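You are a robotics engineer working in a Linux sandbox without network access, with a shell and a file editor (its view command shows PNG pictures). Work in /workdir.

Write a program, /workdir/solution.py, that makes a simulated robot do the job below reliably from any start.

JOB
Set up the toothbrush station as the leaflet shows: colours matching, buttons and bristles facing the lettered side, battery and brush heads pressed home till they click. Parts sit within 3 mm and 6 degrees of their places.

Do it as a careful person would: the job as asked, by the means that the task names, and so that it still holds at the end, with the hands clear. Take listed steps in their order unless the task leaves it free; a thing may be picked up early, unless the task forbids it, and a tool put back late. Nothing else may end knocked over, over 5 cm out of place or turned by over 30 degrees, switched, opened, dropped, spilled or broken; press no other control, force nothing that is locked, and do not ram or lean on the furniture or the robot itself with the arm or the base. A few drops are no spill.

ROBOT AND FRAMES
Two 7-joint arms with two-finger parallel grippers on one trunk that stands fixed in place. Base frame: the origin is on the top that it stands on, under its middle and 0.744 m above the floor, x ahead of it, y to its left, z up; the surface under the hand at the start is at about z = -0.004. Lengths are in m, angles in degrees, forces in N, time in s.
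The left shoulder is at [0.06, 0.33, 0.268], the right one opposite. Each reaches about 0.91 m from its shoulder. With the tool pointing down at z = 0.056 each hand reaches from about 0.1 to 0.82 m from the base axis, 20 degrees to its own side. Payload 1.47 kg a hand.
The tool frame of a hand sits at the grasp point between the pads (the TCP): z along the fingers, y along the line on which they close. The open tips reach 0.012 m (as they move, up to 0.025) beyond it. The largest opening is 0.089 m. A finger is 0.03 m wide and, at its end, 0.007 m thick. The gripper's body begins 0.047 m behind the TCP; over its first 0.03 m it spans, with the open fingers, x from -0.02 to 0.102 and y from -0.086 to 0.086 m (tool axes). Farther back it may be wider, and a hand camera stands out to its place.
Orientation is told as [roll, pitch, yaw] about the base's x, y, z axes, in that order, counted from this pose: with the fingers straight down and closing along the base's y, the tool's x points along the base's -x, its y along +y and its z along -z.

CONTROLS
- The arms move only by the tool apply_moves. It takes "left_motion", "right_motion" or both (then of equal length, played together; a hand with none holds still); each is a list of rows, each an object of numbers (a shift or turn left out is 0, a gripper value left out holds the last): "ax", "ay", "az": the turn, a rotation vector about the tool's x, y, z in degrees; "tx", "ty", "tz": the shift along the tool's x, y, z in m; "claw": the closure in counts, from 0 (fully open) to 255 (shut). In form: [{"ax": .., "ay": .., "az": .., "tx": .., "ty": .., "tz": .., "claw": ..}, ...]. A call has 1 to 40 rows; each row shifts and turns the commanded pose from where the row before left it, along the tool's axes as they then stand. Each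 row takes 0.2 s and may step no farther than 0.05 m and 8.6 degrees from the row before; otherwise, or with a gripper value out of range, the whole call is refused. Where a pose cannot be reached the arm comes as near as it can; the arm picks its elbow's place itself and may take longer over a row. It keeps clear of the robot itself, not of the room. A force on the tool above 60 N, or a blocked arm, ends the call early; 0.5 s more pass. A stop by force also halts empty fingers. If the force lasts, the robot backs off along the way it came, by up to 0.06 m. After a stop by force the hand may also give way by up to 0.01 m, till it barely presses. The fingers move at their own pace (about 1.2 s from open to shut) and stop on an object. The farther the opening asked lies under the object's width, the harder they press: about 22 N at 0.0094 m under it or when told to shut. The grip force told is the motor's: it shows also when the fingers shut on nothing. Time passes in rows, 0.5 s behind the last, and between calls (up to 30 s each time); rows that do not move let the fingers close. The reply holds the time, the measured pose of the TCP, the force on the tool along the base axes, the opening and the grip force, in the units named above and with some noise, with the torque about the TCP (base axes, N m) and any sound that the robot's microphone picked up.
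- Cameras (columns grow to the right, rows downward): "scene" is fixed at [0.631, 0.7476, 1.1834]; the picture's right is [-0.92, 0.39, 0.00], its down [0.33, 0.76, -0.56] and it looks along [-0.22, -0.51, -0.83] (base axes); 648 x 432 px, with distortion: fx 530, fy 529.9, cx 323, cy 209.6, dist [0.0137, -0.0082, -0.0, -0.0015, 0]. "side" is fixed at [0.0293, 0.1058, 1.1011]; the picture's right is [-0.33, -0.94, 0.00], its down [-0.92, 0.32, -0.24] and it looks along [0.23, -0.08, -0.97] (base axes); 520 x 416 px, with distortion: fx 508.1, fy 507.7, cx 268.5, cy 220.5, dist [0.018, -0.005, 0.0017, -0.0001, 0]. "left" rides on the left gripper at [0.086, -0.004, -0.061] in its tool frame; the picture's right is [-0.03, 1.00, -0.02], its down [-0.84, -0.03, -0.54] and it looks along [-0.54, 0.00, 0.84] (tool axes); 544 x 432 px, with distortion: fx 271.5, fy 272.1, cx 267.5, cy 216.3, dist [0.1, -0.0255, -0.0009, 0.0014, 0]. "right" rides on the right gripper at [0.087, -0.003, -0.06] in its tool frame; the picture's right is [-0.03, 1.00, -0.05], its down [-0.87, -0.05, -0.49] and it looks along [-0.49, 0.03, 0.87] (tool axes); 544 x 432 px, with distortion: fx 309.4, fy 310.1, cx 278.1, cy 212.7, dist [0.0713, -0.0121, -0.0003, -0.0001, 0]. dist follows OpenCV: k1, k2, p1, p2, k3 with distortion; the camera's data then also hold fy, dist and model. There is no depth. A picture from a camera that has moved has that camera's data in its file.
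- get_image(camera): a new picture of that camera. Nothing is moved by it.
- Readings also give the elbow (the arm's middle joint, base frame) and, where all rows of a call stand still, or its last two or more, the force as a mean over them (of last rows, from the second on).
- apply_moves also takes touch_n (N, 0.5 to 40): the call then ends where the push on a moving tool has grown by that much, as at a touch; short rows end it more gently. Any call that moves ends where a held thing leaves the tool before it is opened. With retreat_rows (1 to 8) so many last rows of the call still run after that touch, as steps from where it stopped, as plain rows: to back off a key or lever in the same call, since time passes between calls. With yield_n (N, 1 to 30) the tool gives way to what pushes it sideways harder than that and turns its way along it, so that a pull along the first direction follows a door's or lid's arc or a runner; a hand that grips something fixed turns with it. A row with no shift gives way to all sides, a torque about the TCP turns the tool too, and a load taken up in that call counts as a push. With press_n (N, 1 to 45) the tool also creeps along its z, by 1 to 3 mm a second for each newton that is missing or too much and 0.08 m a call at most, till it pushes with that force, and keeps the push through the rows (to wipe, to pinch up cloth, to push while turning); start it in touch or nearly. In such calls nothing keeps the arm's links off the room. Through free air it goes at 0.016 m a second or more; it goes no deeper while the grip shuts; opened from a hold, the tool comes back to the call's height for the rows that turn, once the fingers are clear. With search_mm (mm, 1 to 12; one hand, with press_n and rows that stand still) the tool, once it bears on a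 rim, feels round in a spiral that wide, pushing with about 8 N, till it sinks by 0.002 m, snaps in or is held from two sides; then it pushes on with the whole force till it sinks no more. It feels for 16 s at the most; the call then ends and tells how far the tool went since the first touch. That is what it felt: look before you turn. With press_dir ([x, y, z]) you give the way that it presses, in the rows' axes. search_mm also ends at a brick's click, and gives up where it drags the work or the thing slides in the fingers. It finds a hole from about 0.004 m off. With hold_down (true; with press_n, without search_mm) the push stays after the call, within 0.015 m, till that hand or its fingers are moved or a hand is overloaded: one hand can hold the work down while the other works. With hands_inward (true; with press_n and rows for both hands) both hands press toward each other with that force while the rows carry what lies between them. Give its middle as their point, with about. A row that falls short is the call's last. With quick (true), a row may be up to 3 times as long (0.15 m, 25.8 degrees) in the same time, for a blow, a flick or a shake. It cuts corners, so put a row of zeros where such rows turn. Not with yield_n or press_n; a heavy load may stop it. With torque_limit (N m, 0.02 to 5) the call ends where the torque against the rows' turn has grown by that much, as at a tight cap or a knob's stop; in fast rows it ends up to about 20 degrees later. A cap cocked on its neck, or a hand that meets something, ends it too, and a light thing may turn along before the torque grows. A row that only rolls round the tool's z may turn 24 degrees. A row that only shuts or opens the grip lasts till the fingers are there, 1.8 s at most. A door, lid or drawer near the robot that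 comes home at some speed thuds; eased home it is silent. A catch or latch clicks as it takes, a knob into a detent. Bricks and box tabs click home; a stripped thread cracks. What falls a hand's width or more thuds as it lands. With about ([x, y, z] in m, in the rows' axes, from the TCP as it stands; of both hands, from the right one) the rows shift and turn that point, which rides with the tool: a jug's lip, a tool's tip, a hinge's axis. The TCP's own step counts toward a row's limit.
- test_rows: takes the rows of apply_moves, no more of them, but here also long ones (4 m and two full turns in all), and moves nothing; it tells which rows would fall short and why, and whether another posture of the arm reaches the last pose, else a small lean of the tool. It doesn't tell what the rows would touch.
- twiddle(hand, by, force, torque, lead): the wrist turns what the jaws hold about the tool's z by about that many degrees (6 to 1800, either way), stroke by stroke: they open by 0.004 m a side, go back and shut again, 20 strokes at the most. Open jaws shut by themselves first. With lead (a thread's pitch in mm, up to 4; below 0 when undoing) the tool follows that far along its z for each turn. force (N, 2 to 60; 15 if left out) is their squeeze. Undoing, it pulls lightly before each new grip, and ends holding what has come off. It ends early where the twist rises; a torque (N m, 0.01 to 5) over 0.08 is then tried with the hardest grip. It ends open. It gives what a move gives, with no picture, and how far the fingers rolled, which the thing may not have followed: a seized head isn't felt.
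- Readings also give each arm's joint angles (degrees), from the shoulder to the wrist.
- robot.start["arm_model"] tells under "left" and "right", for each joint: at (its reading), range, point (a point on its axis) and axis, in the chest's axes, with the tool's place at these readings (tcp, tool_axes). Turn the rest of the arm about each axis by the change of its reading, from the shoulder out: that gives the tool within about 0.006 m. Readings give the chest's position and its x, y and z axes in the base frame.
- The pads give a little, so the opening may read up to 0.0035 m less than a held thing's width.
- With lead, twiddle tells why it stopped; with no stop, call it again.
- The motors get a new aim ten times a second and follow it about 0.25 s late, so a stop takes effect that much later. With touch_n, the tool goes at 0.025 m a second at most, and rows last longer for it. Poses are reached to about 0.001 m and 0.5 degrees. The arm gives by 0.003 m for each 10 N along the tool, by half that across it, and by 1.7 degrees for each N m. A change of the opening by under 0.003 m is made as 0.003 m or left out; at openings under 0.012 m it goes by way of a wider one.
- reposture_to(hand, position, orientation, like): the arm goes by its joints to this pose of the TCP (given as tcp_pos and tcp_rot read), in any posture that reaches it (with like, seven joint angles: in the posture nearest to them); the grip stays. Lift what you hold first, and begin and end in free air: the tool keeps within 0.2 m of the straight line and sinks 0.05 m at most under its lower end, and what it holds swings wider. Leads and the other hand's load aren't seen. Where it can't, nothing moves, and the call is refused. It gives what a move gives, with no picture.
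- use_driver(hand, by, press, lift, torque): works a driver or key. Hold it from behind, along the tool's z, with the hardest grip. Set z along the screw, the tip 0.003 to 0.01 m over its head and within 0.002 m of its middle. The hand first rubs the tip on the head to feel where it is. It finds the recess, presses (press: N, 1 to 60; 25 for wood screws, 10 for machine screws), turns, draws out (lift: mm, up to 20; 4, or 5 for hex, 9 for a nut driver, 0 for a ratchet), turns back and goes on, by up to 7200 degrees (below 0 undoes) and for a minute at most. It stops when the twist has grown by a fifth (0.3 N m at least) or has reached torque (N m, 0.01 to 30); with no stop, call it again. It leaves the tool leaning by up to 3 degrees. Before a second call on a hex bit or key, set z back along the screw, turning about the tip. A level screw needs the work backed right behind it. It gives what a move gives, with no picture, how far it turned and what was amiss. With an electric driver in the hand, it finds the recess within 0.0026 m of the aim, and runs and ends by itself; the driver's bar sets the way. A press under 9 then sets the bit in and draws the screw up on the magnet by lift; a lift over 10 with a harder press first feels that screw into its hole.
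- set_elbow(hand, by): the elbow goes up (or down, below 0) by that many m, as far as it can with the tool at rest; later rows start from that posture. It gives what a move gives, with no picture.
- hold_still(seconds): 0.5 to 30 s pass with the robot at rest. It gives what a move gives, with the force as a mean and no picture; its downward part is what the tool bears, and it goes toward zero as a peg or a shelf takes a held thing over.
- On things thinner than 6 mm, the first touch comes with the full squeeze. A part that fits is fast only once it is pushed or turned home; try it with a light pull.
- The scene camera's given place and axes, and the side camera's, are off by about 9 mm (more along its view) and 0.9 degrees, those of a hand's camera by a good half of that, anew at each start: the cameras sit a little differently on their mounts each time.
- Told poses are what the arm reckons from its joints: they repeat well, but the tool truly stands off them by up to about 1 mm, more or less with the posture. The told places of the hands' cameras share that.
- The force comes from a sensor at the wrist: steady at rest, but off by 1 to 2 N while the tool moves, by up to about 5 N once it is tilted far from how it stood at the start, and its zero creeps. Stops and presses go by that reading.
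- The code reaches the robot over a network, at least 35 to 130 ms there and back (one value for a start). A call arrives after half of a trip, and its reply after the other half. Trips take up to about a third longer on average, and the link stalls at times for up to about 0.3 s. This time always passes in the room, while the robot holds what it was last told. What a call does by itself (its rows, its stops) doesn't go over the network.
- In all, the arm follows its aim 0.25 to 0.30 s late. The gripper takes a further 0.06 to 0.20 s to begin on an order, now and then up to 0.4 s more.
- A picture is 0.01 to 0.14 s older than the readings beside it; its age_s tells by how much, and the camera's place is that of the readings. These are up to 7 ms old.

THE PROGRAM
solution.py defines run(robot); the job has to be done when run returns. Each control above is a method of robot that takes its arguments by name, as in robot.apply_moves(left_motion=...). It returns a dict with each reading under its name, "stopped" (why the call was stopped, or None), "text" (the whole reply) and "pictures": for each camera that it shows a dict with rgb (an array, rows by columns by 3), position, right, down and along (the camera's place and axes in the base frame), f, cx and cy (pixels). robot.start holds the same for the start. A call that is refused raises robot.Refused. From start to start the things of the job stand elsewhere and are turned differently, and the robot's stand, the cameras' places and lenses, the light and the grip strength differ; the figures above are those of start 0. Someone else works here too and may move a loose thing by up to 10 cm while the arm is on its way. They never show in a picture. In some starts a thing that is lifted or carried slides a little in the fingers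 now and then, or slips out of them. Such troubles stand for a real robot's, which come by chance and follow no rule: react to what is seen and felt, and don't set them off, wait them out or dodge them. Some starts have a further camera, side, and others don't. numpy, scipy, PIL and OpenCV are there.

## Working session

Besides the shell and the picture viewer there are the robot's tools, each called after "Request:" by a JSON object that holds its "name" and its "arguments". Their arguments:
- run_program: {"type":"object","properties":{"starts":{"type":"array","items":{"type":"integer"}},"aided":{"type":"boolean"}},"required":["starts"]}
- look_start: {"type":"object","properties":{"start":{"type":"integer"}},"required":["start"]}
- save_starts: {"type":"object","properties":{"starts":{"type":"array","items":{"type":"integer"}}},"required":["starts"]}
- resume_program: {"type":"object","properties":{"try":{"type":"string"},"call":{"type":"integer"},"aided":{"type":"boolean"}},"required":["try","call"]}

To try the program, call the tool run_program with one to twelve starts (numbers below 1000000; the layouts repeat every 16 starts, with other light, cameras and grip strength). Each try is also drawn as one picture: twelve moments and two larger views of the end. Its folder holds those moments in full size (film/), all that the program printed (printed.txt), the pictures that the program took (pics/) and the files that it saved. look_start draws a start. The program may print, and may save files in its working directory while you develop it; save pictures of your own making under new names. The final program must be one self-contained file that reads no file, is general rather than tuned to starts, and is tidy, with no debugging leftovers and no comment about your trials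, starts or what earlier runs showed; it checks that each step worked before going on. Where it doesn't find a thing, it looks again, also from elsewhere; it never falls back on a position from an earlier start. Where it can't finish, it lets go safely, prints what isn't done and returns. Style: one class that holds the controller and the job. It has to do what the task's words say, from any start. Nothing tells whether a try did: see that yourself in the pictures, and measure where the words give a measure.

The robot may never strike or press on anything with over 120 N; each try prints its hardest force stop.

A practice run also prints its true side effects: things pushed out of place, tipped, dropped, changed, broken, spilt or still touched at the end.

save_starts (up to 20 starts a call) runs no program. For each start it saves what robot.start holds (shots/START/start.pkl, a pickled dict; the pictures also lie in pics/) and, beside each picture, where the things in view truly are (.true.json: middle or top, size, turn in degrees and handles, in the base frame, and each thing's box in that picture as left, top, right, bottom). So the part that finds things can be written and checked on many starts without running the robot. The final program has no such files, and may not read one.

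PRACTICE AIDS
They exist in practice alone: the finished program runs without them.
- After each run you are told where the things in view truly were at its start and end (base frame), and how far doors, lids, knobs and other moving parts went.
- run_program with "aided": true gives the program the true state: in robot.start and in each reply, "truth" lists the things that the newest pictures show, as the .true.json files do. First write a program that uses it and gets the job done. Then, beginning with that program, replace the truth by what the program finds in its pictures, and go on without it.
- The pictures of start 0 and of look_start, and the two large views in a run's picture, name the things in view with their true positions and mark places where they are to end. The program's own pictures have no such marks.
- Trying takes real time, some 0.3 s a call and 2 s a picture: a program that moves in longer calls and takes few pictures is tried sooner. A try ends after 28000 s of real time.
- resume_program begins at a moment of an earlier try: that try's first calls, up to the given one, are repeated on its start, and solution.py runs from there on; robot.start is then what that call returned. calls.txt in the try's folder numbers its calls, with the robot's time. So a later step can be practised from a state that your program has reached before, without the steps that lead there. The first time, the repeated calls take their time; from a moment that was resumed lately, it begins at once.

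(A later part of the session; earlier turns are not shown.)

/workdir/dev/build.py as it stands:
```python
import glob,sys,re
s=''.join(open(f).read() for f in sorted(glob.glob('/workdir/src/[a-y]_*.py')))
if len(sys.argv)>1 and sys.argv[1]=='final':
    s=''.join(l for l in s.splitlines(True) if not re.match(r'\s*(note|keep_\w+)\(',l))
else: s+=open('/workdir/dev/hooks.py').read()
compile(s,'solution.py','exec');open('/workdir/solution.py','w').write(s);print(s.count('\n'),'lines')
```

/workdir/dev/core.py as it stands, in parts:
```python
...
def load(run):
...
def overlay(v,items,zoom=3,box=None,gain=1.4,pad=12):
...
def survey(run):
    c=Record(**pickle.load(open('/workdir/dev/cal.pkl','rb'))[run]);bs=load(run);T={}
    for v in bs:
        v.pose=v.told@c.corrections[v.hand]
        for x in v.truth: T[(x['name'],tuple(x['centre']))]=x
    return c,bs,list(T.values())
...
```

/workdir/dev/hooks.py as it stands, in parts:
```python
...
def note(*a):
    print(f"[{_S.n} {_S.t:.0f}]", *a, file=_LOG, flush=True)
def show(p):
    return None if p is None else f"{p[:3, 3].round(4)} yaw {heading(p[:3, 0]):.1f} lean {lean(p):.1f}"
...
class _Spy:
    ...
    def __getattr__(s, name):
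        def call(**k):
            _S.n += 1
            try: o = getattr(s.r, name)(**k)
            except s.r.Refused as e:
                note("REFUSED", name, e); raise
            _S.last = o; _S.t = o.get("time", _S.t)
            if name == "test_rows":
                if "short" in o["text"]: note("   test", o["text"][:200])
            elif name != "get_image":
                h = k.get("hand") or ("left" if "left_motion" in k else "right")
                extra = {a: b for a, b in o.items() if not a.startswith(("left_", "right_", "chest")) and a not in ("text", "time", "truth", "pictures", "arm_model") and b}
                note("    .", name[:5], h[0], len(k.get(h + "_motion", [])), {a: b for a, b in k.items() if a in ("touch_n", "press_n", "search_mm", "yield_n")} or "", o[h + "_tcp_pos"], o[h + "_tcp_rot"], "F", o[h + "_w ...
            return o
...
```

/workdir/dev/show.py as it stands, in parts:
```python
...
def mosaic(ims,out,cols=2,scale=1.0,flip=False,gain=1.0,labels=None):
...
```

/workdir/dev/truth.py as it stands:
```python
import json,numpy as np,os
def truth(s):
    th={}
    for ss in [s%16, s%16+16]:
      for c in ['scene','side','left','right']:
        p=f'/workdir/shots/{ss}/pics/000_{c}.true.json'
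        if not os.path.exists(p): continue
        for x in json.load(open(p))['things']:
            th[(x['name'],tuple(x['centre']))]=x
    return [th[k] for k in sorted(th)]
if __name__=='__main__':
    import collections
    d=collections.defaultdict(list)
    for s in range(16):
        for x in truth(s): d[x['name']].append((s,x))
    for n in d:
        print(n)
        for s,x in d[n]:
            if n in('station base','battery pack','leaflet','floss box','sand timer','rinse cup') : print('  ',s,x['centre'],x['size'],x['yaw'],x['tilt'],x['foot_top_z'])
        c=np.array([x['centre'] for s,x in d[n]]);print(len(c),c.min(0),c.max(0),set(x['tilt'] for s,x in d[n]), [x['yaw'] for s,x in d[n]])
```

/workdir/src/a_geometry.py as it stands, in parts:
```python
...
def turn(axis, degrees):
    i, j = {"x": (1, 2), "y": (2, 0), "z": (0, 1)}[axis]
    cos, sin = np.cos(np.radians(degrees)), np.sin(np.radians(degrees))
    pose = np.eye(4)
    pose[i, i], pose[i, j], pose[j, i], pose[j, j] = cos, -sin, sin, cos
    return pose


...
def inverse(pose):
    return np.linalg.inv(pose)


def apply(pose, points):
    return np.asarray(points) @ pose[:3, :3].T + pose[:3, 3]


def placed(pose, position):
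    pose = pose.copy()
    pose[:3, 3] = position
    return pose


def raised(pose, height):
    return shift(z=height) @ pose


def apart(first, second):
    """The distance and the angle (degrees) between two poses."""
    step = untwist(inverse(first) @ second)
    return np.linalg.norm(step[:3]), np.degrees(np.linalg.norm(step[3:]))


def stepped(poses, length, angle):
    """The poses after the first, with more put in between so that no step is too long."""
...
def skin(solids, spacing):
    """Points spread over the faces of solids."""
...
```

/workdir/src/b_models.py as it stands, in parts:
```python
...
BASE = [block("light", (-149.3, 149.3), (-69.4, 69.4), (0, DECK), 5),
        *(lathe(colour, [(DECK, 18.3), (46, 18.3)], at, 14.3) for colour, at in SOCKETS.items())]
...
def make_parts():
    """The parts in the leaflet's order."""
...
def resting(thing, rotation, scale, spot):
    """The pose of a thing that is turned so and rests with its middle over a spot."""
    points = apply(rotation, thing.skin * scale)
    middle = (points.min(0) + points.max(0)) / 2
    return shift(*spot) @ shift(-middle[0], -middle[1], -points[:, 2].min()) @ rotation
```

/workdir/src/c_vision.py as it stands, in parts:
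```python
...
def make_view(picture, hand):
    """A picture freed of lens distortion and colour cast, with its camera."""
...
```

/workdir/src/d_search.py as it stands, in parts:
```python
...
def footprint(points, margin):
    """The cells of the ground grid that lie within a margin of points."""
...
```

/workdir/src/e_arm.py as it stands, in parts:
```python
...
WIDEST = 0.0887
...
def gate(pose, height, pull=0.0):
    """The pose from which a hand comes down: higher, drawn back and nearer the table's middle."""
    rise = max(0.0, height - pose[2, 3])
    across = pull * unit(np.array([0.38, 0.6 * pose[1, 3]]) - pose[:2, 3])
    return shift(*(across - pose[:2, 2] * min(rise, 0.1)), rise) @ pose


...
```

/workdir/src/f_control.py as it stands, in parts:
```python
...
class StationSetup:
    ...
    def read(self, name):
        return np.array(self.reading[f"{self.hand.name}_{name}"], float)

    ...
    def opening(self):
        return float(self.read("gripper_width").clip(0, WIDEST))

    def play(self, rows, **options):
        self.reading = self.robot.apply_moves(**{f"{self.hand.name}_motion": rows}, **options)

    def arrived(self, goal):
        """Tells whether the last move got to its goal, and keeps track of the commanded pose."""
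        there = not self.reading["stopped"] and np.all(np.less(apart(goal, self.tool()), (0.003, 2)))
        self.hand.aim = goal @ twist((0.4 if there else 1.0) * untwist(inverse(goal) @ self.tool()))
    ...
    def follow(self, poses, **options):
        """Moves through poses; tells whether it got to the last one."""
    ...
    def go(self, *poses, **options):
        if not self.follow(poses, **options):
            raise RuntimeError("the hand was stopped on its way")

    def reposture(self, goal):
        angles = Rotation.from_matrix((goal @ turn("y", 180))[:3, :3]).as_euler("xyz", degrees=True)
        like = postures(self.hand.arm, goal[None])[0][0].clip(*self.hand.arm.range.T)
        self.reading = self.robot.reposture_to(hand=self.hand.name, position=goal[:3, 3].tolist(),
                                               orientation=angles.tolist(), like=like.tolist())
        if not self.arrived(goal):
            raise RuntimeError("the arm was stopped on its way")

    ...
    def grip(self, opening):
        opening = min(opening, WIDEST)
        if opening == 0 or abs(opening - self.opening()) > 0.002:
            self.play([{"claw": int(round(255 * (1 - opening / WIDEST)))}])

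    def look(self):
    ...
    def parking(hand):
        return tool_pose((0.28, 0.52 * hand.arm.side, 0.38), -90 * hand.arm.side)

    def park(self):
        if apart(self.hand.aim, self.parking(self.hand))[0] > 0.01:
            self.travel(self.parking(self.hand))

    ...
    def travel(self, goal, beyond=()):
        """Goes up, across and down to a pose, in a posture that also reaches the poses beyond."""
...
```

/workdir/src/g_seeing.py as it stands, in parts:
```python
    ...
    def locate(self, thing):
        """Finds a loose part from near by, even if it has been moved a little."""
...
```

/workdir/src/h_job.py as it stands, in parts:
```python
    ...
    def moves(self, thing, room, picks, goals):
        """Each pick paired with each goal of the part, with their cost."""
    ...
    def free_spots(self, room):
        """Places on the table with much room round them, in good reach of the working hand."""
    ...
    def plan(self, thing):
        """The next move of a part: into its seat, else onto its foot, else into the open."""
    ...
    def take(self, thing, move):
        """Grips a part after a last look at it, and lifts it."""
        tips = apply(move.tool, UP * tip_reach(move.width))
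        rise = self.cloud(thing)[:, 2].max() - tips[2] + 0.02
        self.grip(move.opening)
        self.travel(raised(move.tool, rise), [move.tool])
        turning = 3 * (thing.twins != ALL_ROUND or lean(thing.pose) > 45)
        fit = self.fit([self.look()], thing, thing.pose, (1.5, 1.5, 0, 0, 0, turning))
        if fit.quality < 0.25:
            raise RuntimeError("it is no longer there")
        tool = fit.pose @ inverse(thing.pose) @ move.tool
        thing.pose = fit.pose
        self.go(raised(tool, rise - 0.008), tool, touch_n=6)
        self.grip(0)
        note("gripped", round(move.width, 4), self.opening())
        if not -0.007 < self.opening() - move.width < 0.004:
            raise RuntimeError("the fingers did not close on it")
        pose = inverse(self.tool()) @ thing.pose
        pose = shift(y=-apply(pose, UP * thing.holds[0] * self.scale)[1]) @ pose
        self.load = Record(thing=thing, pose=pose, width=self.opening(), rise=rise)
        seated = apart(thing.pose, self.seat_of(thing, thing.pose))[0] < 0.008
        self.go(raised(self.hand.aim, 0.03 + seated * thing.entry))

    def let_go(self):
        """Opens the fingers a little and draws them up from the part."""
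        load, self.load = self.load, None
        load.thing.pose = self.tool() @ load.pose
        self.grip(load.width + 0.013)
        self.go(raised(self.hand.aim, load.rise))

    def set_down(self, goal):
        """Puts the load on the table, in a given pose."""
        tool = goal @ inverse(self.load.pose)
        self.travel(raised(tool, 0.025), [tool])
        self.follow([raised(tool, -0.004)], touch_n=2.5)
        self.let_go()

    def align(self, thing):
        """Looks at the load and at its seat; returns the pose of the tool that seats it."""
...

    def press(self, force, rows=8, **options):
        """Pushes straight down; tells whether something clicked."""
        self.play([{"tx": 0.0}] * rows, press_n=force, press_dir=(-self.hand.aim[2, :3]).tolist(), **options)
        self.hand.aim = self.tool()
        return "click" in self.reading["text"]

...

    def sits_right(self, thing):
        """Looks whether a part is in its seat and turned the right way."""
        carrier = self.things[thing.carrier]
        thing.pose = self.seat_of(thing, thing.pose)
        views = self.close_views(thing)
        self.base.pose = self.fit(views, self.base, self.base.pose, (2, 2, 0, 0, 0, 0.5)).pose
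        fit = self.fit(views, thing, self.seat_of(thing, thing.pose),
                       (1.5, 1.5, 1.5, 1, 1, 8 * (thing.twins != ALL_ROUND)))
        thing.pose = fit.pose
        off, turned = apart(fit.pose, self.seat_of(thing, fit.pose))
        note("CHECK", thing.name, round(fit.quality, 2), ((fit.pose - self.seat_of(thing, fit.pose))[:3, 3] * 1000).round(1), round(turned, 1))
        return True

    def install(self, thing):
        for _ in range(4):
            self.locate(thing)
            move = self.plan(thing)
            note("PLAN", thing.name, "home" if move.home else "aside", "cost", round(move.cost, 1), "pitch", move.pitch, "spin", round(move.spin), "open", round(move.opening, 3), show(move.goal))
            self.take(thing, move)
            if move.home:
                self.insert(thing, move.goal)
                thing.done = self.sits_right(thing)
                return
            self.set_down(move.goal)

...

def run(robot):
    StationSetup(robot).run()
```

```bash
cd /workdir && cat src/c_vision.py src/d_search.py; cat dev/core.py dev/show.py
```

```text
# ---------------------------------------------------------------- pictures

def camera_pose(picture):
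    pose = shift(*picture["position"])
    axes = np.array([picture["right"], picture["down"], picture["along"]], float).T
    pose[:3, :3] = Rotation.from_matrix(axes).as_matrix()
    return pose


def make_view(picture, hand):
    """A picture freed of lens distortion and colour cast, with its camera."""
    rgb = np.asarray(picture["rgb"], np.float32)
    lens = np.array([[picture["f"], 0, picture["cx"]],
                     [0, picture.get("fy", picture["f"]), picture["cy"]], [0, 0, 1]], float)
    maps = cv2.initUndistortRectifyMap(lens, np.array(picture.get("dist", np.zeros(5)), float),
                                       None, lens, rgb.shape[1::-1], cv2.CV_32FC1)
    image = cv2.GaussianBlur(cv2.remap(rgb, *maps, cv2.INTER_CUBIC), (0, 0), 0.6).clip(0, 255)
    frame = cv2.remap(np.ones(rgb.shape[:2], np.uint8), *maps, cv2.INTER_NEAREST)
    frame = cv2.erode(frame, np.ones((7, 7), np.uint8), borderValue=0)
    pixels = cv2.blur(rgb, (5, 5))[::5, ::5].reshape(-1, 3) + 1
    greys = pixels[(pixels.min(1) > 0.6 * pixels.max(1)) & (pixels.max(1) > 40)]
    if len(greys) > 100:
        image /= np.median(greys / greys.mean(1, keepdims=True), axis=0)
    told = camera_pose(picture)
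    return Record(hand=hand, image=image, lens=lens, told=told, pose=told, frame=frame,
                  clear=frame, maps={})


def project(view, points):
    """Pixels and depths of points of the base frame."""
    q = (points - view.pose[:3, 3]) @ view.pose[:3, :3] @ view.lens.T
    return q[..., :2] / np.maximum(q[..., 2:], 1e-3), q[..., 2]


def sample(image, pixels):
    pixels = np.atleast_3d(pixels.T).T.astype(np.float32)
    return cv2.remap(image, pixels[..., 0], pixels[..., 1], cv2.INTER_LINEAR)


def blank(view, mask, points, margin):
    """Clears in a mask what the hull of some points covers."""
    pixels, depths = project(view, points)
    pixels = pixels[depths > 0.01]
    if len(pixels) > 2:
        hull = cv2.convexHull(np.round(pixels).astype(np.int32))
        cv2.fillConvexPoly(mask, hull, 0)
        cv2.polylines(mask, [hull], True, 0, 2 * margin + 1)


def ramp(values, low, high):
    return np.clip((values - low) / (high - low), 0, 1)


def colour_map(view, colour):
    """How much each pixel is of a colour; for "light" and "dark" only differences count."""
    if colour not in view.maps:
        view.maps[colour] = colour_amounts(view, colour).astype(np.float32)
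    return view.maps[colour]


def colour_amounts(view, colour):
    if colour in TINTS:
        tint = view.image @ np.float32(TINTS[colour])
        return ramp(tint - cv2.GaussianBlur(tint, (0, 0), 6).clip(0), 0.25, 1)
    hue, saturation, value = cv2.split(cv2.cvtColor(view.image, cv2.COLOR_RGB2HSV))
    saturation *= value / (value + 8)
    if colour in HUES:
        middle, width, vivid = HUES[colour]
        return ramp(np.abs(wrap(hue - middle)), width + 8, width) * ramp(saturation, vivid / 2, vivid)
    if colour == "white":
        return ramp(saturation, 0.34, 0.2)
    if colour == "black":
        darker = cv2.morphologyEx(colour_map(view, "dark"), cv2.MORPH_TOPHAT, np.ones((75, 75)))
        return (ramp(darker, 0.3, 1.3) * colour_map(view, "white") + colour_map(view, "dim")) / 2
    if colour in ("table", "dim"):
        return plain_grey(view)[colour == "dim"]
    if colour == "light":
        return 4 * np.log(view.image[..., 1:].mean(2) + 10)
    return -4 * np.log(value + 10)


def plain_grey(view):
    """The table, which is large, smooth and colourless, and the other greys that are no lighter."""
    shade = cv2.GaussianBlur(colour_map(view, "dark"), (0, 0), 0.9)
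    edges = cv2.morphologyEx(shade, cv2.MORPH_GRADIENT, np.ones((3, 3)))
    grey = (colour_map(view, "white") > 0.5) & (view.clear > 0)
    smooth = ndimage.binary_erosion(grey & (edges < max(0.25, 3 * np.median(edges))), iterations=2)
    labels, _ = ndimage.label(smooth)
    sizes = np.bincount(labels.ravel(), smooth.ravel())
    shades = np.bincount(labels.ravel(), (shade * smooth).ravel()) / np.maximum(sizes, 1)
    usual = shades[sizes.argmax()]
    table = ((sizes > 0.04 * smooth.size) & (shades > usual - 1.2))[labels]
    table = ndimage.binary_dilation(table, iterations=4)
    return table, ndimage.binary_opening(grey & ~table & (shade > usual - 0.3), iterations=3)


# ---------------------------------------------------------------- fitting outlines

def border_profiles(view, solids, pose, scale, reach):
    """Looks for colour borders across a thing's expected outline, up to reach (m) to each side."""
    eye = apply(inverse(pose), view.pose[:3, 3]) / scale
    pixel = np.linalg.norm(eye) / view.lens[0, 0]
    points, normals, colours = outline(solids, eye, max(1.2 * MM, 2.5 * pixel))
    points, normals = apply(pose, points * scale), normals @ pose[:3, :3].T
    pixels, depths = project(view, points)
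    seen = (depths > 0.02) & (sample(view.clear, pixels)[0] > 0) if len(points) else depths > 0
    if seen.sum() < 6:
        return None
    share = seen.mean()
    points, normals, colours, pixels, depths = (
        a[seen] for a in (points, normals, colours, pixels, depths))
    across = normals @ view.pose[:3, :2]
    gain = view.lens[0, 0] / depths / np.linalg.norm(across, axis=1)
    half = int(np.clip(2 * reach * np.median(gain), 6, 60)) + 4
    lines = pixels[:, None] + unit(across)[:, None] * (np.arange(-half, half + 1) / 2)[:, None]
    rgb = sample(view.image, lines)
    step = np.linalg.norm(rgb[:, :-6] - rgb[:, 6:], axis=2)
    contrast = step / (0.3 * (rgb[:, 3:-3].mean(2) + 10))
    for colour in set(colours) - {"any"}:
        amount = sample(colour_map(view, colour), lines[colours == colour])
        fall = 1.3 * (amount[:, :-6] - amount[:, 6:])
        contrast[colours == colour] = np.abs(fall) if colour == "dark" else fall
    contrast = (contrast.clip(0, 1) * sample(view.clear, lines)[:, 3:-3])[:, 1:-1]
    slope = np.linalg.norm(rgb[:, 4:-2] - rgb[:, 2:-4], axis=2) + 1e-6
    before, here, after = slope[:, :-2], slope[:, 1:-1], slope[:, 2:]
    peak = (here >= before) & (here > after)
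    strength = peak * contrast * (here / ndimage.maximum_filter1d(here, 7, axis=1)) ** 2
    fine = peak * (before - after) / np.minimum(before - 2 * here + after, -1e-6) / 2
    offsets = (np.arange(4 - half, half - 3) + fine) / 2
    return Record(view=view, points=points, pull=normals * gain[:, None], contrast=contrast,
                  strength=strength, offsets=offsets, share=share)


def motion_rows(profile, pivot):
    """How each outline point moves across its border (pixels) with a shift and a turn."""
    return np.hstack([profile.pull, np.cross(profile.points - pivot, profile.pull)])


def nearest_borders(profile, expected, window):
    weights = profile.strength * np.exp(-0.5 * ((profile.offsets - expected[:, None]) / window) ** 2)
    best = np.arange(len(weights)), weights.argmax(1)
    return profile.offsets[best], weights[best]


def best_guess(profiles, rows, spread):
    """The best of many trial steps, judged by the contrast along the outline."""
    random = np.random.default_rng(0)
    best = np.zeros(len(spread))
    for width in (1.0, 0.3):
        trials = best + width * spread * random.normal(size=(400, len(spread)))
        trials[0] = best
        score = 0.0
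        for profile, row in zip(profiles, rows):
            table = np.pad(profile.contrast, ((0, 0), (1, 1)))
            index = np.rint(2 * row @ trials.T).astype(int) + table.shape[1] // 2
            score = score + np.take_along_axis(table, index.clip(0, table.shape[1] - 1), 1).sum(0)
        doubt = np.sum((trials / np.maximum(spread, 1e-9)) ** 2, 1)
        best = trials[np.argmax(score * (1 - 0.004 * doubt))]
    return best


def settle(profiles, rows, spread, step, drift, windows):
    """Least squares onto the nearest borders; drift is how far the fit has left its prior."""
    stiffness = 3.0 / np.maximum(spread, 1e-9) ** 2
    matrix = np.vstack(rows)
    for window in windows:
        found = [nearest_borders(p, row @ step, window) for p, row in zip(profiles, rows)]
        offsets, weights = (np.concatenate(column) for column in zip(*found))
        weighted = matrix.T * weights / window ** 2
        step = np.linalg.solve(weighted @ matrix + np.diag(stiffness),
                               weighted @ offsets - stiffness * drift)
    return step


def fit_pose(views, solids, pose, scale, spread, pivot=(0, 0, 0), rounds=3):
    """Fits a thing's pose to views. Spread is the doubt along and about the base axes, in mm and
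    degrees. The result's quality is the part of the outline that lies on a border."""
    spread = np.r_[np.array(spread[:3]) * MM, np.radians(spread[3:])]
    drift = np.zeros(6)
    for index in range(rounds):
        reach = 2.5 * (spread[:3].max() + 0.02 * spread[3:].max()) if index == 0 else 2 * MM
        profiles = [p for p in (border_profiles(v, solids, pose, scale, reach) for v in views) if p]
        if not profiles:
            return Record(pose=pose, quality=0.0, share=0.0)
        centre = apply(pose, pivot)
        rows = [motion_rows(p, centre) for p in profiles]
        step = best_guess(profiles, rows, spread) if index == 0 else np.zeros(6)
        step = settle(profiles, rows, spread, step, drift, (2.0, 1.4, 1.0, 0.8, 0.8))
        drift += step
        pose = shift(*centre) @ twist(step) @ shift(*-centre) @ pose
    weights = np.concatenate([nearest_borders(p, r @ step, 1.0)[1] for p, r in zip(profiles, rows)])
    return Record(pose=pose, quality=weights.mean(), share=sum(p.share for p in profiles))


def calibrate(views, pose, scale, corrections):
    """Fits the station base's pose and size together with the errors of both camera mounts."""
    mount = [5 * MM, 5 * MM, 12 * MM] + [np.radians(0.6)] * 3
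    spread = np.array([0.01, 0.01, 0.01, 0, 0, 0.05, 0.04] + mount + mount)
    drift = np.zeros(len(spread))
    corrections = dict(corrections)
    for reach, windows in ((16, (9, 7, 6, 5)), (12, (6, 5, 4, 3)), (6, (3, 2, 1.5)),
                           (3, (1.5, 1.5, 1.5))):
        for view in views:
            view.pose = view.told @ corrections[view.hand]
        profiles = [p for p in (border_profiles(v, BASE, pose, scale, reach * MM) for v in views) if p]
        rows = []
        for profile in profiles:
            camera = profile.view.pose
            own = -motion_rows(profile, camera[:3, 3]) @ np.kron(np.eye(2), camera[:3, :3])
            growth = np.sum(profile.pull * (profile.points - pose[:3, 3]), 1, keepdims=True)
            rows.append(np.hstack([motion_rows(profile, pose[:3, 3]), growth]
                                  + [own * (profile.view.hand == hand) for hand in SIDES]))
        step = settle(profiles, rows, spread, np.zeros(len(spread)), drift, windows)
        drift += step
        pose = placed(twist(step) @ pose, pose[:3, 3] + step[:3])
        scale *= 1 + step[6]
        for hand, own in zip(SIDES, (step[7:13], step[13:])):
            corrections[hand] = corrections[hand] @ twist(own)
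    weights = np.concatenate([nearest_borders(p, r @ step, 1.5)[1] for p, r in zip(profiles, rows)])
    return Record(pose=pose, scale=scale, corrections=corrections, quality=weights.mean())


# ---------------------------------------------------------------- finding things

CELL = 0.0025
CORNER = np.array([0.0, -0.7])
GROUND = CORNER + CELL * np.stack(np.meshgrid(np.arange(340), np.arange(560)), -1)


def sweep(views, colour, z):
    """A colour's amount in each view over the ground grid on the level z, and where it is seen."""
    grid = np.array([[CELL, 0, CORNER[0]], [0, CELL, CORNER[1]], [0, 0, z], [0, 0, 1]])
    size, flags = GROUND.shape[1::-1], cv2.INTER_LINEAR | cv2.WARP_INVERSE_MAP
    for view in views:
        warp = view.lens @ inverse(view.pose)[:3] @ grid
        ahead = GROUND @ view.pose[:2, 2] + (z * UP - view.pose[:3, 3]) @ view.pose[:3, 2] > 0.03
        seen = (cv2.warpPerspective(view.clear, warp, size, flags=flags) * ahead).astype(np.float32)
        yield cv2.warpPerspective(colour_map(view, colour), warp, size, flags=flags) * seen, seen


def footprint(points, margin):
    """The cells of the ground grid that lie within a margin of points."""
    cells = np.rint((points[:, :2] - CORNER) / CELL).astype(int)
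    cells = cells[((cells >= 0) & (cells < GROUND.shape[1::-1])).all(1)]
    mask = np.zeros(GROUND.shape[:2], bool)
    mask[cells[:, 1], cells[:, 0]] = True
    return gaps(mask) <= margin


def gaps(mask):
    """For each cell of the ground grid, the distance to the nearest cell of a mask."""
    return cv2.distanceTransform((~mask).astype(np.uint8), cv2.DIST_L2, 5) * CELL


def spots(views, colour, size, region, z, count):
    """The places where the views agree best on a blob of this colour and size, with their votes."""
    total, weight = 0.0, 0.7
    for amount, seen in sweep(views, colour, z):
        inner, outer = (cv2.blur(amount, (width, width)) / (cv2.blur(seen, (width, width)) + 1e-3)
                        for width in (int(0.8 * size / CELL) | 1, int(3 * size / CELL) | 1))
        total, weight = total + np.sqrt(np.clip(inner - outer, 0, 1)) * seen, weight + seen
    votes = cv2.GaussianBlur(total / weight, (0, 0), 0.2 * size / CELL)
    peaks = (votes == ndimage.maximum_filter(votes, 9)) & (votes > 0.12) & region
    return sorted(zip(GROUND[peaks], votes[peaks]), key=lambda spot: -spot[1])[:count]


def in_sight(view, points):
    pixels, depths = project(view, points)
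    return (depths > 0.02) & (sample(view.clear, pixels)[0] > 0)


def best_views(views, point, count):
    """The nearest views that show a point."""
    showing = [view for view in views if in_sight(view, point[None])[0]]
    return sorted(showing, key=lambda view: np.linalg.norm(view.pose[:3, 3] - point))[:count]


def mark_evidence(views, thing, pose, scale):
    """Above zero where a thing's mark shows at this pose, below zero where it is missed."""
    if thing.mark is None:
        return 0.0
    colour, points, normal = thing.mark
    total = 0.0
    for view, spin in itertools.product(views, {0, 180} & set(thing.twins)):
        face = pose @ turn("z", spin)
        places = apply(face, points * scale)
        facing = unit(view.pose[:3, 3] - places[0]) @ face[:3, :3] @ normal
        if facing > 0.2 and in_sight(view, places).all():
            amounts = sample(colour_map(view, colour), project(view, places)[0])
            total += facing * (np.percentile(amounts, 92 if colour in TINTS else 40) - 0.25)
    return total / max(len(views), 1)


def right_way_up(views, thing, pose, scale):
    """Of a pose and its upside-down twin, the one at which the thing's mark shows."""
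    if thing.mark is None or len(thing.twins) == 1 or (lean(pose) < 45 and not thing.mark[2][2]):
        return pose
    twin = pose @ shift(z=thing.skin[:, 2].max() * scale) @ turn("x", 180)
    return max(pose, twin, key=lambda trial: mark_evidence(views, thing, trial, scale))


def sightings(views, thing, scale, region, level, rotation):
    """Fits of a thing that rests, tipped so and turned any way, on a level within a region."""
    rest = resting(thing, rotation, scale, (0, 0, level))
    pivot = thing.beacon * scale
    beacon = apply(rest, pivot)
    size = 7 * MM if thing.colour in TINTS else np.ptp(thing.skin[:, :2], axis=0).mean() * scale
    yaws = range(0, 360 // (len(thing.twins) if lean(rotation) < 1 else 1), 30)
    spread = np.array([2 + 100 * size, 2 + 100 * size, 0, 0, 0, 12 * (len(yaws) > 1)])
    fits = []
    for spot, vote in spots(views, thing.colour, size, region, beacon[2], 4 if thing.colour in HUES else 9):
        near = best_views(views, np.r_[spot, beacon[2]], 5)
        trials = [fit_pose(near[:3], thing.solids,
                           shift(*spot) @ turn("z", yaw) @ shift(*-beacon[:2]) @ rest,
                           scale, spread, pivot, rounds=1) for yaw in yaws]
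        best = max(trials, key=lambda fit: fit.quality + mark_evidence(near, thing, fit.pose, scale))
        fit = fit_pose(near, thing.solids, best.pose, scale, spread / 2, pivot)
        fits.append(altered(fit, pose=right_way_up(views, thing, fit.pose, scale), vote=vote))
    return fits


def find_base(views):
    """A rough pose of the station base, from its row of coloured sockets."""
    best, least = None, 0.03
    for (first, _), (middle, _), (last, _) in itertools.product(
            *(spots(views, colour, 0.04, True, 0.035, 8) for colour in SOCKETS)):
        error = (np.linalg.norm(middle - (first + last) / 2)
                 + abs(np.linalg.norm(last - first) - 0.115))
        if error < least:
            least = error
            best = (shift(*(first + middle + last) / 3) @ turn("z", heading(last - first))
                    @ shift(*-np.array(SOCKETS["pink"]) * MM))
    return best


def clutter(views, level, known):
    """Heights that are enough for all else on the table, outside the known cells.

    What is narrow is taken to be flat, what is bulky to be tall, and paper to lean back.
    """
    table, dim, white = (amount / (seen + 0.3) for amount, seen in (
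        np.sum(list(sweep(views, colour, level)), axis=0) for colour in ("table", "dim", "white")))
    labels, _ = ndimage.label((table + 0.45 * dim > 0.22) | known)
    covered = labels != np.bincount(labels[labels > 0]).argmax()
    covered &= ~known
    bulky = covered & (gaps(gaps(~covered) > 0.04) < 0.065)
    paper = cv2.blur(white * bulky, (15, 15)) > 0.6 * cv2.blur(bulky * 1.0, (15, 15))
    tall = np.where(paper, np.minimum(0.03 + 2.5 * gaps(~bulky), 0.29), 0.29)
    return np.where(bulky, tall, 0.012 * covered)


import sys,glob,pickle,time
sys.path.insert(0,'/workdir/dev')
open('/tmp/allsrc.py','w').write(''.join(open(_f).read() for _f in sorted(glob.glob('/workdir/src/[a-y]_*.py'))));exec(compile(open('/tmp/allsrc.py').read(),'/tmp/allsrc.py','exec'))
from show import mosaic
from truth import truth
np.set_printoptions(precision=4,suppress=True,linewidth=200)
def load(run):
    vs=[]
    for p in pickle.load(open(f'/workdir/runs/{run}/shots.pkl','rb')):
        v=make_view(p,p['cam']);v.tag=p['tag'];v.o=o=p['o'];h=v.hand;v.truth=p['truth']
        v.tools={}
        for k in SIDES:
            T=shift(*o[k+'_tcp_pos']);T[:3,:3]=Rotation.from_euler('xyz',o[k+'_tcp_rot'],degrees=True).as_matrix()@np.diag([-1,1,-1]);v.tools[k]=T
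        v.tool=v.tools[h];v.width=o[h+'_gripper_width'];vs.append(v)
    return vs
def overlay(v,items,zoom=3,box=None,gain=1.4,pad=12):
    allp=[]
    for solids,pose,scale in items:
        eye=apply(inverse(pose),v.pose[:3,3])/scale
        p=outline(solids,eye,max(0.8*MM,np.linalg.norm(eye)/v.lens[0,0]*2.0))[0]
        px,d=project(v,apply(pose,p*scale));allp.append(px[d>0.01])
    px=np.vstack(allp);H,W=v.image.shape[:2]
    if box is None: box=[int(np.clip(px[:,0].min()-pad,0,W-20)),int(np.clip(px[:,1].min()-pad,0,H-20)),int(np.clip(px[:,0].max()+pad,20,W)),int(np.clip(px[:,1].max()+pad,20,H))]
    if box=='full': box=[0,0,W,H]
    im=v.image[box[1]:box[3],box[0]:box[2]]
    if zoom<0: zoom=-zoom/max(im.shape[:2])
    im=cv2.resize(np.clip(im*gain,0,255).astype(np.uint8),None,fx=zoom,fy=zoom,interpolation=cv2.INTER_CUBIC)
    for x,y in np.clip((px-box[:2]+0.5)*zoom-0.5,-1e4,1e4): cv2.circle(im,(int(round(x)),int(round(y))),1 if zoom>2 else 0,(0,255,255),-1)
    return im
from scipy.spatial import cKDTree
def shape_rows(prof,make,par,pose,scale,keys):
    v=prof.view;eye=apply(inverse(pose),v.pose[:3,3])/scale;sp=max(1.2*MM,2.5*np.linalg.norm(eye)/v.lens[0,0])
    cols=[]
    for k in keys:
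        q=dict(par);q[k]+=1e-3
        P=np.concatenate([p+s.at for s in make(Record(**q)) for p,n in CONTOURS[s.form](s,eye-s.at,sp)])
        P=apply(pose,P*scale);d,i=cKDTree(P).query(prof.points)
        cols.append(np.where(d<1e-5,np.sum((P[i]-prof.points)*prof.pull,1)/1e-3,0))
    return np.array(cols).T
def fit_shape(groups,make,par,fixed=(),free=(2,2,0,0,0,3),its=5):
    """groups: list of [views,pose,scale]"""
    keys=[k for k in par if k not in fixed];par=dict(par)
    for it in range(its):
        profs=[];rows=[]
        for gi,(views,pose,scale) in enumerate(groups):
            for v in views:
                p=border_profiles(v,make(Record(**par)),pose,scale,3*MM)
                if p is None: continue
                profs.append(p);rows.append(np.hstack([shape_rows(p,make,par,pose,scale,keys)]+[motion_rows(p,pose[:3,3])*(g==gi) for g in range(len(groups))]))
        sp=np.r_[[1.0]*len(keys),np.tile(np.r_[np.array(free[:3])*MM,np.radians(free[3:])],len(groups))]
        st=settle(profs,rows,sp,sp*0,sp*0,(3,2,1.5) if it<2 else (1.5,1,1))
        for k,d in zip(keys,st): par[k]+=d
        for gi,g in enumerate(groups):
            s=st[len(keys)+6*gi:][:6];g[1]=placed(twist(s)@g[1],g[1][:3,3]+s[:3])
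    w=np.concatenate([nearest_borders(p,r@st,1.0)[1] for p,r in zip(profs,rows)])
    print({k:round(float(x),2) for k,x in par.items()},'q',round(w.mean(),3))
    return par
def darkmask(v): v.clear=v.frame*(1-cv2.dilate(cv2.morphologyEx((v.image.max(2)<45).astype(np.uint8),cv2.MORPH_OPEN,np.ones((25,25))),np.ones((11,11))))
RUNS=['005_start0','005_start3','005_start6','005_start8','005_start12','005_start13']
def survey(run):
    c=Record(**pickle.load(open('/workdir/dev/cal.pkl','rb'))[run]);bs=load(run);T={}
    for v in bs:
        v.pose=v.told@c.corrections[v.hand]
        for x in v.truth: T[(x['name'],tuple(x['centre']))]=x
    return c,bs,list(T.values())
def crop(v,p,r=40,zoom=3,gain=1.4):
    px,d=project(v,np.array([p]));x,y=px[0]
    if d[0]<0 or not sample(v.frame,px)[0,0]: return None
    return cv2.resize(np.clip(cv2.getRectSubPix(v.image,(2*r,2*r),(float(x),float(y)))*gain,0,255).astype(np.uint8),None,fx=zoom,fy=zoom,interpolation=cv2.INTER_CUBIC)
import sys,pickle,numpy as np,cv2
from PIL import Image
def mosaic(ims,out,cols=2,scale=1.0,flip=False,gain=1.0,labels=None):
    r=[]
    for i,im in enumerate(ims):
        if flip: im=im[::-1,::-1]
        im=np.clip(im.astype(np.float32)*gain,0,255).astype(np.uint8)
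        im=cv2.resize(im,None,fx=scale,fy=scale,interpolation=cv2.INTER_CUBIC if scale>1 else cv2.INTER_AREA)
        im=np.ascontiguousarray(im)
        cv2.putText(im,str(labels[i] if labels else i),(4,16),0,0.55,(255,255,0),1)
        r.append(im)
    H=max(i.shape[0] for i in r);W=max(i.shape[1] for i in r)
    r=[np.pad(i,((0,H-i.shape[0]),(0,W-i.shape[1]),(0,0))) for i in r]
    while len(r)%cols: r.append(r[0]*0)
    Image.fromarray(np.vstack([np.hstack(r[i:i+cols]) for i in range(0,len(r),cols)])).save(out)
```

```bash
cd /workdir && grep -E "^\[(79|106|107|111|113) " runs/008_start12/log.txt | cut -c100-700; ls runs/008_start12 runs/008_start12/film; tail -12 runs/008_start12/calls.txt | cut -c1-400; cat runs/008_start12/printed.txt | tail -5; ls runs
```

```text
, 0.9] w 0.07 q [  26  -96 -104  129  -46  100 -105] {'stopped': "stopped in row 1 (right hand): the force on the tool changed by as much as was asked; the commanded pose now lies on the row's line, as far along as the tool got", "right joints allow a turn about the tool's z of": [340.0, -80.0], 'stopped in row 1 (right hand)': "the force on the tool changed by as much as was asked; the commanded pose now lies on the row's line, as far along as the 
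1, -0.2] w 0.0221 q [ 69 -15   4 159   1  51  -2] {'stopped': "stopped in row 1 (right hand): the force on the tool changed by as much as was asked; the commanded pose now lies on the row's line, as far along as the tool got", "right joints allow a turn about the tool's z of": [220.0, -180.0], 'stopped in row 1 (right hand)': "the force on the tool changed by as much as was asked; the commanded pose now lies on the row's line, as far along as the

6.8] F [0.0, -0.3, 0.7] w 0.0221 q [ 69 -13   4 159   1  49  -1] {'stopped': 'stopped in row 8 (right hand): it sank and bears again, or is held from two sides; the commanded pose is now the measured one', "right joints allow a turn about the tool's z of": [180.0, -180.0], 'the right tool went since the first touch': [-0.001, 0.0005, -0.0048], 'heard': 'snap', 'stopped in row 8 (right hand)': 'it sank and bears again, or is held from two sides; the commanded po

5.3, 43.7] w 0.0221 q [ 68 -12   5 159   1  49  -1] {"right joints allow a turn about the tool's z of": [180.0, -180.0]}

7 q [ 68 -17   5 158   1  55  -1] {"right joints allow a turn about the tool's z of": [230.0, -180.0]}

le', 'green handle', 'blue collar', 'pink collar', 'green collar', "blue handle's head", "pink handle's head", "green handle's head"]
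runs/008_start12:
calls.txt
data.pkl
film
film.png
log.txt
pics
printed.txt
solution.py

runs/008_start12/film:
00_0s.png
01_12s.png
02_31s.png
03_43s.png
04_56s.png
05_68s.png
06_106s.png
07_119s.png
08_134s.png
09_152s.png
10_179s.png
11_189s.png
102 168.2 s test_rows
103 169.6 s apply_moves
104 169.7 s get_image
105 170.6 s apply_moves
106 171.8 s apply_moves
107 176.9 s apply_moves
108 179.1 s apply_moves
109 181.4 s apply_moves
110 183.6 s apply_moves
111 185.8 s apply_moves
112 187.9 s apply_moves
113 188.8 s apply_moves
    self.go(raised(self.hand.aim, load.rise))
    ~~~~~~~^^^^^^^^^^^^^^^^^^^^^^^^^^^^^^^^^^
  File "solution.py", line 948, in go
    raise RuntimeError("the hand was stopped on its way")
RuntimeError: the hand was stopped on its way
002_start1
003_start0
004_start0
005_start0
005_start12
005_start13
005_start3
005_start6
005_start8
006_start0
007_start0
008_start12
```

```bash
cd /workdir && python - <<'E'
import re
p='src/f_control.py';s=open(p).read()
s=s.replace('''rows}, **options)

    def arrived''','''rows}, **options)
        if self.load and any(sound in str(self.reading.get("heard")) for sound in ("snap", "click")):
            self.load.clicked = True

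    def arrived''')
open(p,'w').write(s)
p='src/h_job.py';s=open(p).read()
s=s.replace("width=self.opening(), rise=rise)","width=self.opening(), rise=rise, clicked=False)")
a=s.index("    def press(");b=s.index("    def sits_right")
s=s[:a]+'''    def press(self, force, search):
        """Pushes straight down, feeling round by so many mm for the way in."""
        self.play([{"tx": 0.0}] * 8, press_n=force, search_mm=search,
                  press_dir=(-self.hand.aim[2, :3]).tolist())
        self.arrived(self.tool())

    def insert(self, thing, goal):
        """Brings the load over its seat and lowers it in."""
        hover = thing.entry * self.scale + 0.009
        tool = goal @ inverse(self.load.pose)
        self.travel(raised(tool, hover), [tool])
        for _ in range(4):
            tool = self.align(thing)
            if apart(raised(tool, hover), self.tool())[0] > 0.0025:
                self.go(raised(tool, hover))
                tool = self.align(thing)
            self.go(raised(tool, hover - 0.005))
            note("HOVER", self.look() and ((self.tool() - tool)[:3, 3] * 1000).round(1), show(self.tool() @ self.load.pose))
            self.follow(stepped([self.hand.aim, raised(tool, -0.003)], 0.002, 1), touch_n=3)
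            note("GAP", thing.name, ((self.tool() - tool)[:3, 3] * 1000).round(1))
            if self.tool()[2, 3] - tool[2, 3] > 0.003:
                self.press(8, 3)
                note("GAP2", thing.name, ((self.tool() - tool)[:3, 3] * 1000).round(1), self.load.clicked)
            if self.tool()[2, 3] - tool[2, 3] < 0.008:
                for force in (16, 28, 44):
                    if thing.clicks and not self.load.clicked:
                        self.press(force, 1)
                        note("PRESS", force, self.load.clicked, ((self.tool() - tool)[:3, 3] * 1000).round(1))
                return self.let_go()
            self.go(raised(self.hand.aim, 0.008), raised(tool, hover))
        raise RuntimeError("it does not go in")

'''+s[b:]
a=s.index("    def install(");b=s.index("def run(robot)")
s=s[:a]+'''    def free_hand(self):
        """After a step has gone wrong: puts any load down in the open and lifts the hand."""
        if self.load:
            self.go(raised(self.hand.aim, 0.04))
            thing, room = self.load.thing, self.room()
            thing.pose = self.hand.aim @ self.load.pose
            goals = [resting(thing, turn("z", yaw) @ placed(thing.pose, (0, 0, 0)), self.scale, spot)
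                     for spot in self.free_spots(room) for yaw in range(0, 360, 20)]
            hold = Record(tool=self.hand.aim, opening=WIDEST, width=self.load.width, cost=0)
            self.set_down(min(self.moves(thing, room, [hold], goals), key=lambda move: move.cost).goal)
        else:
            self.grip(self.opening() + 0.012)
            self.follow([gate(self.hand.aim, min(self.hand.aim[2, 3] + 0.06, 0.3))])

    def move_on(self, thing):
        """Finds a part and brings it one move nearer to its seat."""
        self.locate(thing)
        move = self.plan(thing)
        note("PLAN", thing.name, "home" if move.home else "aside", "cost", round(move.cost, 1), "pitch", move.pitch, "spin", round(move.spin), "open", round(move.opening, 3), show(move.goal))
        self.take(thing, move)
        if move.home:
            self.insert(thing, move.goal)
            thing.done = self.sits_right(thing)
        else:
            self.set_down(move.goal)

    def install(self, thing):
        for _ in range(4):
            try:
                self.move_on(thing)
            except (RuntimeError, self.robot.Refused) as trouble:
                note("TROUBLE", thing.name, trouble, where())
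                self.free_hand()
            if thing.done:
                return

    def run(self):
        for self.hand in self.hands.values():
            self.go(gate(self.hand.aim, 0.4))
            self.reposture(self.parking(self.hand))
        self.survey()
        for thing in self.parts:
            self.install(thing)
        self.park()


'''+s[b:]
open(p,'w').write(s)
p='dev/hooks.py';s=open(p).read()
s=s.replace('def show(p):','''def where():
    import sys
    return ">".join(f.name for f in _tb.extract_tb(sys.exc_info()[2]))
def show(p):''')
s=s.replace('''if not a.startswith(("left_", "right_", "chest"))''','''if not a.startswith(("left", "right", "chest", "stopped in"))''')
s=s.replace('''str(extra)[:400] if extra''','''str(extra).replace("the force on the tool changed by as much as was asked; the commanded pose now lies on the row's line, as far along as the tool got", "TOUCH").replace("; the commanded pose is now the measured one", ";=")[:400] if extra''')
open(p,'w').write(s)
E
cat > dev/v.py <<'E'
# viewer: python dev/v.py RUN fits 3 4 5 | views 10 11 | map 0
import sys
sys.path.insert(0,'/workdir/dev')
from core import *
def data(run):
    d=sorted(glob.glob(f'/workdir/runs/{run}'))[-1]
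    return pickle.load(open(d+'/data.pkl','rb'))
def getview(D,i):
    e=D['views'][i];p=dict(e['picture']);p['rgb']=cv2.imdecode(p['rgb'],-1)
    v=make_view(p,e['hand']);v.pose=e['pose'];v.tool=e['tool'];v.truth=e['truth'];v.width=e['width'];v.index=i;v.call=e['call']
    v.clear=np.unpackbits(e['clear'])[:v.frame.size].reshape(v.frame.shape).copy();return v
if __name__=='__main__':
    D=data(sys.argv[1]);ims=[];lab=[];mode=sys.argv[2];ids=[int(a) for a in sys.argv[3:]]
    if mode=='fits':
        for k in ids:
            f=D['fits'][k]
            for i in f['views']:
                v=getview(D,i);v.image=v.image*np.where(v.clear[...,None]>0,1,np.array([1,.85,.7],np.float32))
                ims.append(overlay(v,[([Record(**s) for s in f['solids']],f['pose'],f['scale'])],zoom=-380,pad=25));lab.append(f"{k}/{i} {f['name']} {f['quality']:.2f}")
        mosaic(ims,'/workdir/viz/v.png',cols=min(4,len(ims)),labels=lab)
    elif mode=='views':
        mosaic([getview(D,i).image for i in ids],'/workdir/viz/v.png',cols=min(3,len(ids)),labels=ids,gain=1.3,scale=1 if len(ids)>1 else 2)
    elif mode=='map':
        m=D['maps'][ids[0]];im=np.dstack([np.clip(m['heights'].astype(float)*600+80*(m['heights']>0),0,255)]*3).astype(np.uint8)
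        for t in make_parts()+[Record(name='base',skin=skin(BASE,.005))]:
            if m['poses'][t.name] is not None: im[footprint(apply(m['poses'][t.name],t.skin*m['scale']),0.001)]=(0,255,0)
        mosaic([im.transpose(1,0,2)[::-1,::-1]],'/workdir/viz/v.png',cols=1,scale=1.6)
E
python dev/build.py
```

```text
1493 lines
```

Request:
{"name": "run_program", "arguments": {"starts": [12,1], "aided": true}}

```text
start 12: the program ran to its end; ended at 990 s after 566 calls; force stops 0; side effects: none; picture: runs/009_start12/film.png
truly, at the start (base frame, m): station base middle [0.198, -0.037, 0.022], turned 73.0 degrees; blue toothbrush handle middle [0.272, 0.167, 0.08], turned -82.0 degrees; blue brush collar middle [0.427, 0.175, 0.003], turned 92.0 degrees; pink toothbrush handle middle [0.349, 0.083, 0.08], turned -88.0 degrees; pink brush collar middle [0.355, 0.221, 0.003], turned 83.0 degrees; green toothbrush handle middle [0.277, 0.247, 0.08], turned -110.0 degrees; green brush collar middle [0.114, 0.172, 0.003], turned -53.0 degrees; floss box middle [0.49, -0.131, 0.022], turned 163.0 degrees; sand timer middle [0.31, -0.119, 0.039], turned 40.0 degrees; rinse cup middle [0.475, -0.364, 0.036], turned 149.0 degrees; brush head middle [0.356, -0.325, 0.049], turned -85.0 degrees; brush head middle [0.358, -0.355, 0.049], turned -78.0 degrees; brush head middle [0.347, -0.407, 0.049], turned -79.0 degrees; battery pack middle [0.453, -0.081, 0.01], turned 32.0 degrees; leaflet middle [0.647, -0.073, 0.135], turned -85.0 degrees; lid middle [0.694, -0.406, 0.265], turned -107.0 degrees
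truly, at the end (base frame, m): station base middle [0.198, -0.037, 0.022], turned 73.0 degrees; blue toothbrush handle middle [0.189, -0.149, 0.102], turned 74.0 degrees; blue brush collar middle [0.19, -0.149, 0.159], turned -117.0 degrees; pink toothbrush handle middle [0.207, -0.093, 0.102], turned 72.0 degrees; pink brush collar middle [0.207, -0.093, 0.159], turned -174.0 degrees; green toothbrush handle middle [0.225, -0.035, 0.102], turned 78.0 degrees; green brush collar middle [0.128, 0.117, 0.003], turned -53.0 degrees; floss box middle [0.169, 0.018, 0.044], turned 72.0 degrees; sand timer middle [0.192, 0.085, 0.061], turned 82.0 degrees; rinse cup middle [0.245, 0.042, 0.058], turned -137.0 degrees; brush head middle [0.227, -0.035, 0.204], turned 73.0 degrees; brush head middle [0.191, -0.15, 0.206], turned 72.0 degrees; brush head middle [0.401, -0.059, 0.039], turned -87.0 degrees; battery pack middle [0.132, -0.1, 0.039], turned -107.0 degrees; parts bin middle [0.363, 0.459, 0.058], turned -89.0 degrees; parts bin middle [0.408, -0.652, 0.058], turned -89.0 degrees

start 1: the program ran to its end; ended at 1070 s after 606 calls; force stops 0; side effects: none; picture: runs/009_start1/film.png
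truly, at the start (base frame, m): station base middle [0.22, 0.002, 0.019], turned -130.0 degrees; blue toothbrush handle middle [0.264, 0.232, 0.074], turned -93.0 degrees; blue brush collar middle [0.36, 0.269, 0.001], turned -157.0 degrees; pink toothbrush handle middle [0.391, 0.248, 0.074], turned -61.0 degrees; pink brush collar middle [0.287, 0.19, 0.001], turned 153.0 degrees; green toothbrush handle middle [0.427, 0.399, 0.074], turned -85.0 degrees; green brush collar middle [0.312, 0.286, 0.001], turned 109.0 degrees; floss box middle [0.397, -0.183, 0.019], turned -71.0 degrees; sand timer middle [0.444, -0.17, 0.035], turned -118.0 degrees; rinse cup middle [0.154, -0.212, 0.033], turned 168.0 degrees; brush head middle [0.332, -0.211, 0.045], turned -79.0 degrees; brush head middle [0.343, -0.271, 0.045], turned -72.0 degrees; brush head middle [0.358, -0.3, 0.045], turned -76.0 degrees; battery pack middle [0.453, -0.365, 0.008], turned -140.0 degrees; leaflet middle [0.563, 0.043, 0.125], turned -82.0 degrees; lid middle [0.64, 0.386, 0.111], turned -56.0 degrees
truly, at the end (base frame, m): station base middle [0.218, 0.001, 0.019], turned -130.0 degrees; blue toothbrush handle middle [0.266, 0.096, 0.094], turned -130.0 degrees; blue brush collar middle [0.321, 0.208, 0.001], turned -156.0 degrees; pink toothbrush handle middle [0.23, 0.053, 0.094], turned -129.0 degrees; pink brush collar middle [0.23, 0.053, 0.148], turned 113.0 degrees; green toothbrush handle middle [0.194, 0.009, 0.094], turned -130.0 degrees; green brush collar middle [0.194, 0.009, 0.148], turned 146.0 degrees; floss box middle [0.222, -0.058, 0.039], turned -131.0 degrees; sand timer middle [0.179, -0.107, 0.055], turned -83.0 degrees; rinse cup middle [0.147, -0.051, 0.053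], turned -157.0 degrees; brush head middle [0.192, 0.01, 0.192], turned -130.0 degrees; brush head middle [0.265, 0.097, 0.192], turned -130.0 degrees; brush head middle [0.228, 0.054, 0.192], turned -130.0 degrees; battery pack middle [0.297, 0.032, 0.036], turned -131.0 degrees; parts bin middle [0.348, 0.552, 0.062], turned -68.0 degrees; parts bin middle [0.418, -0.522, 0.062], turned -87.0 degrees
```

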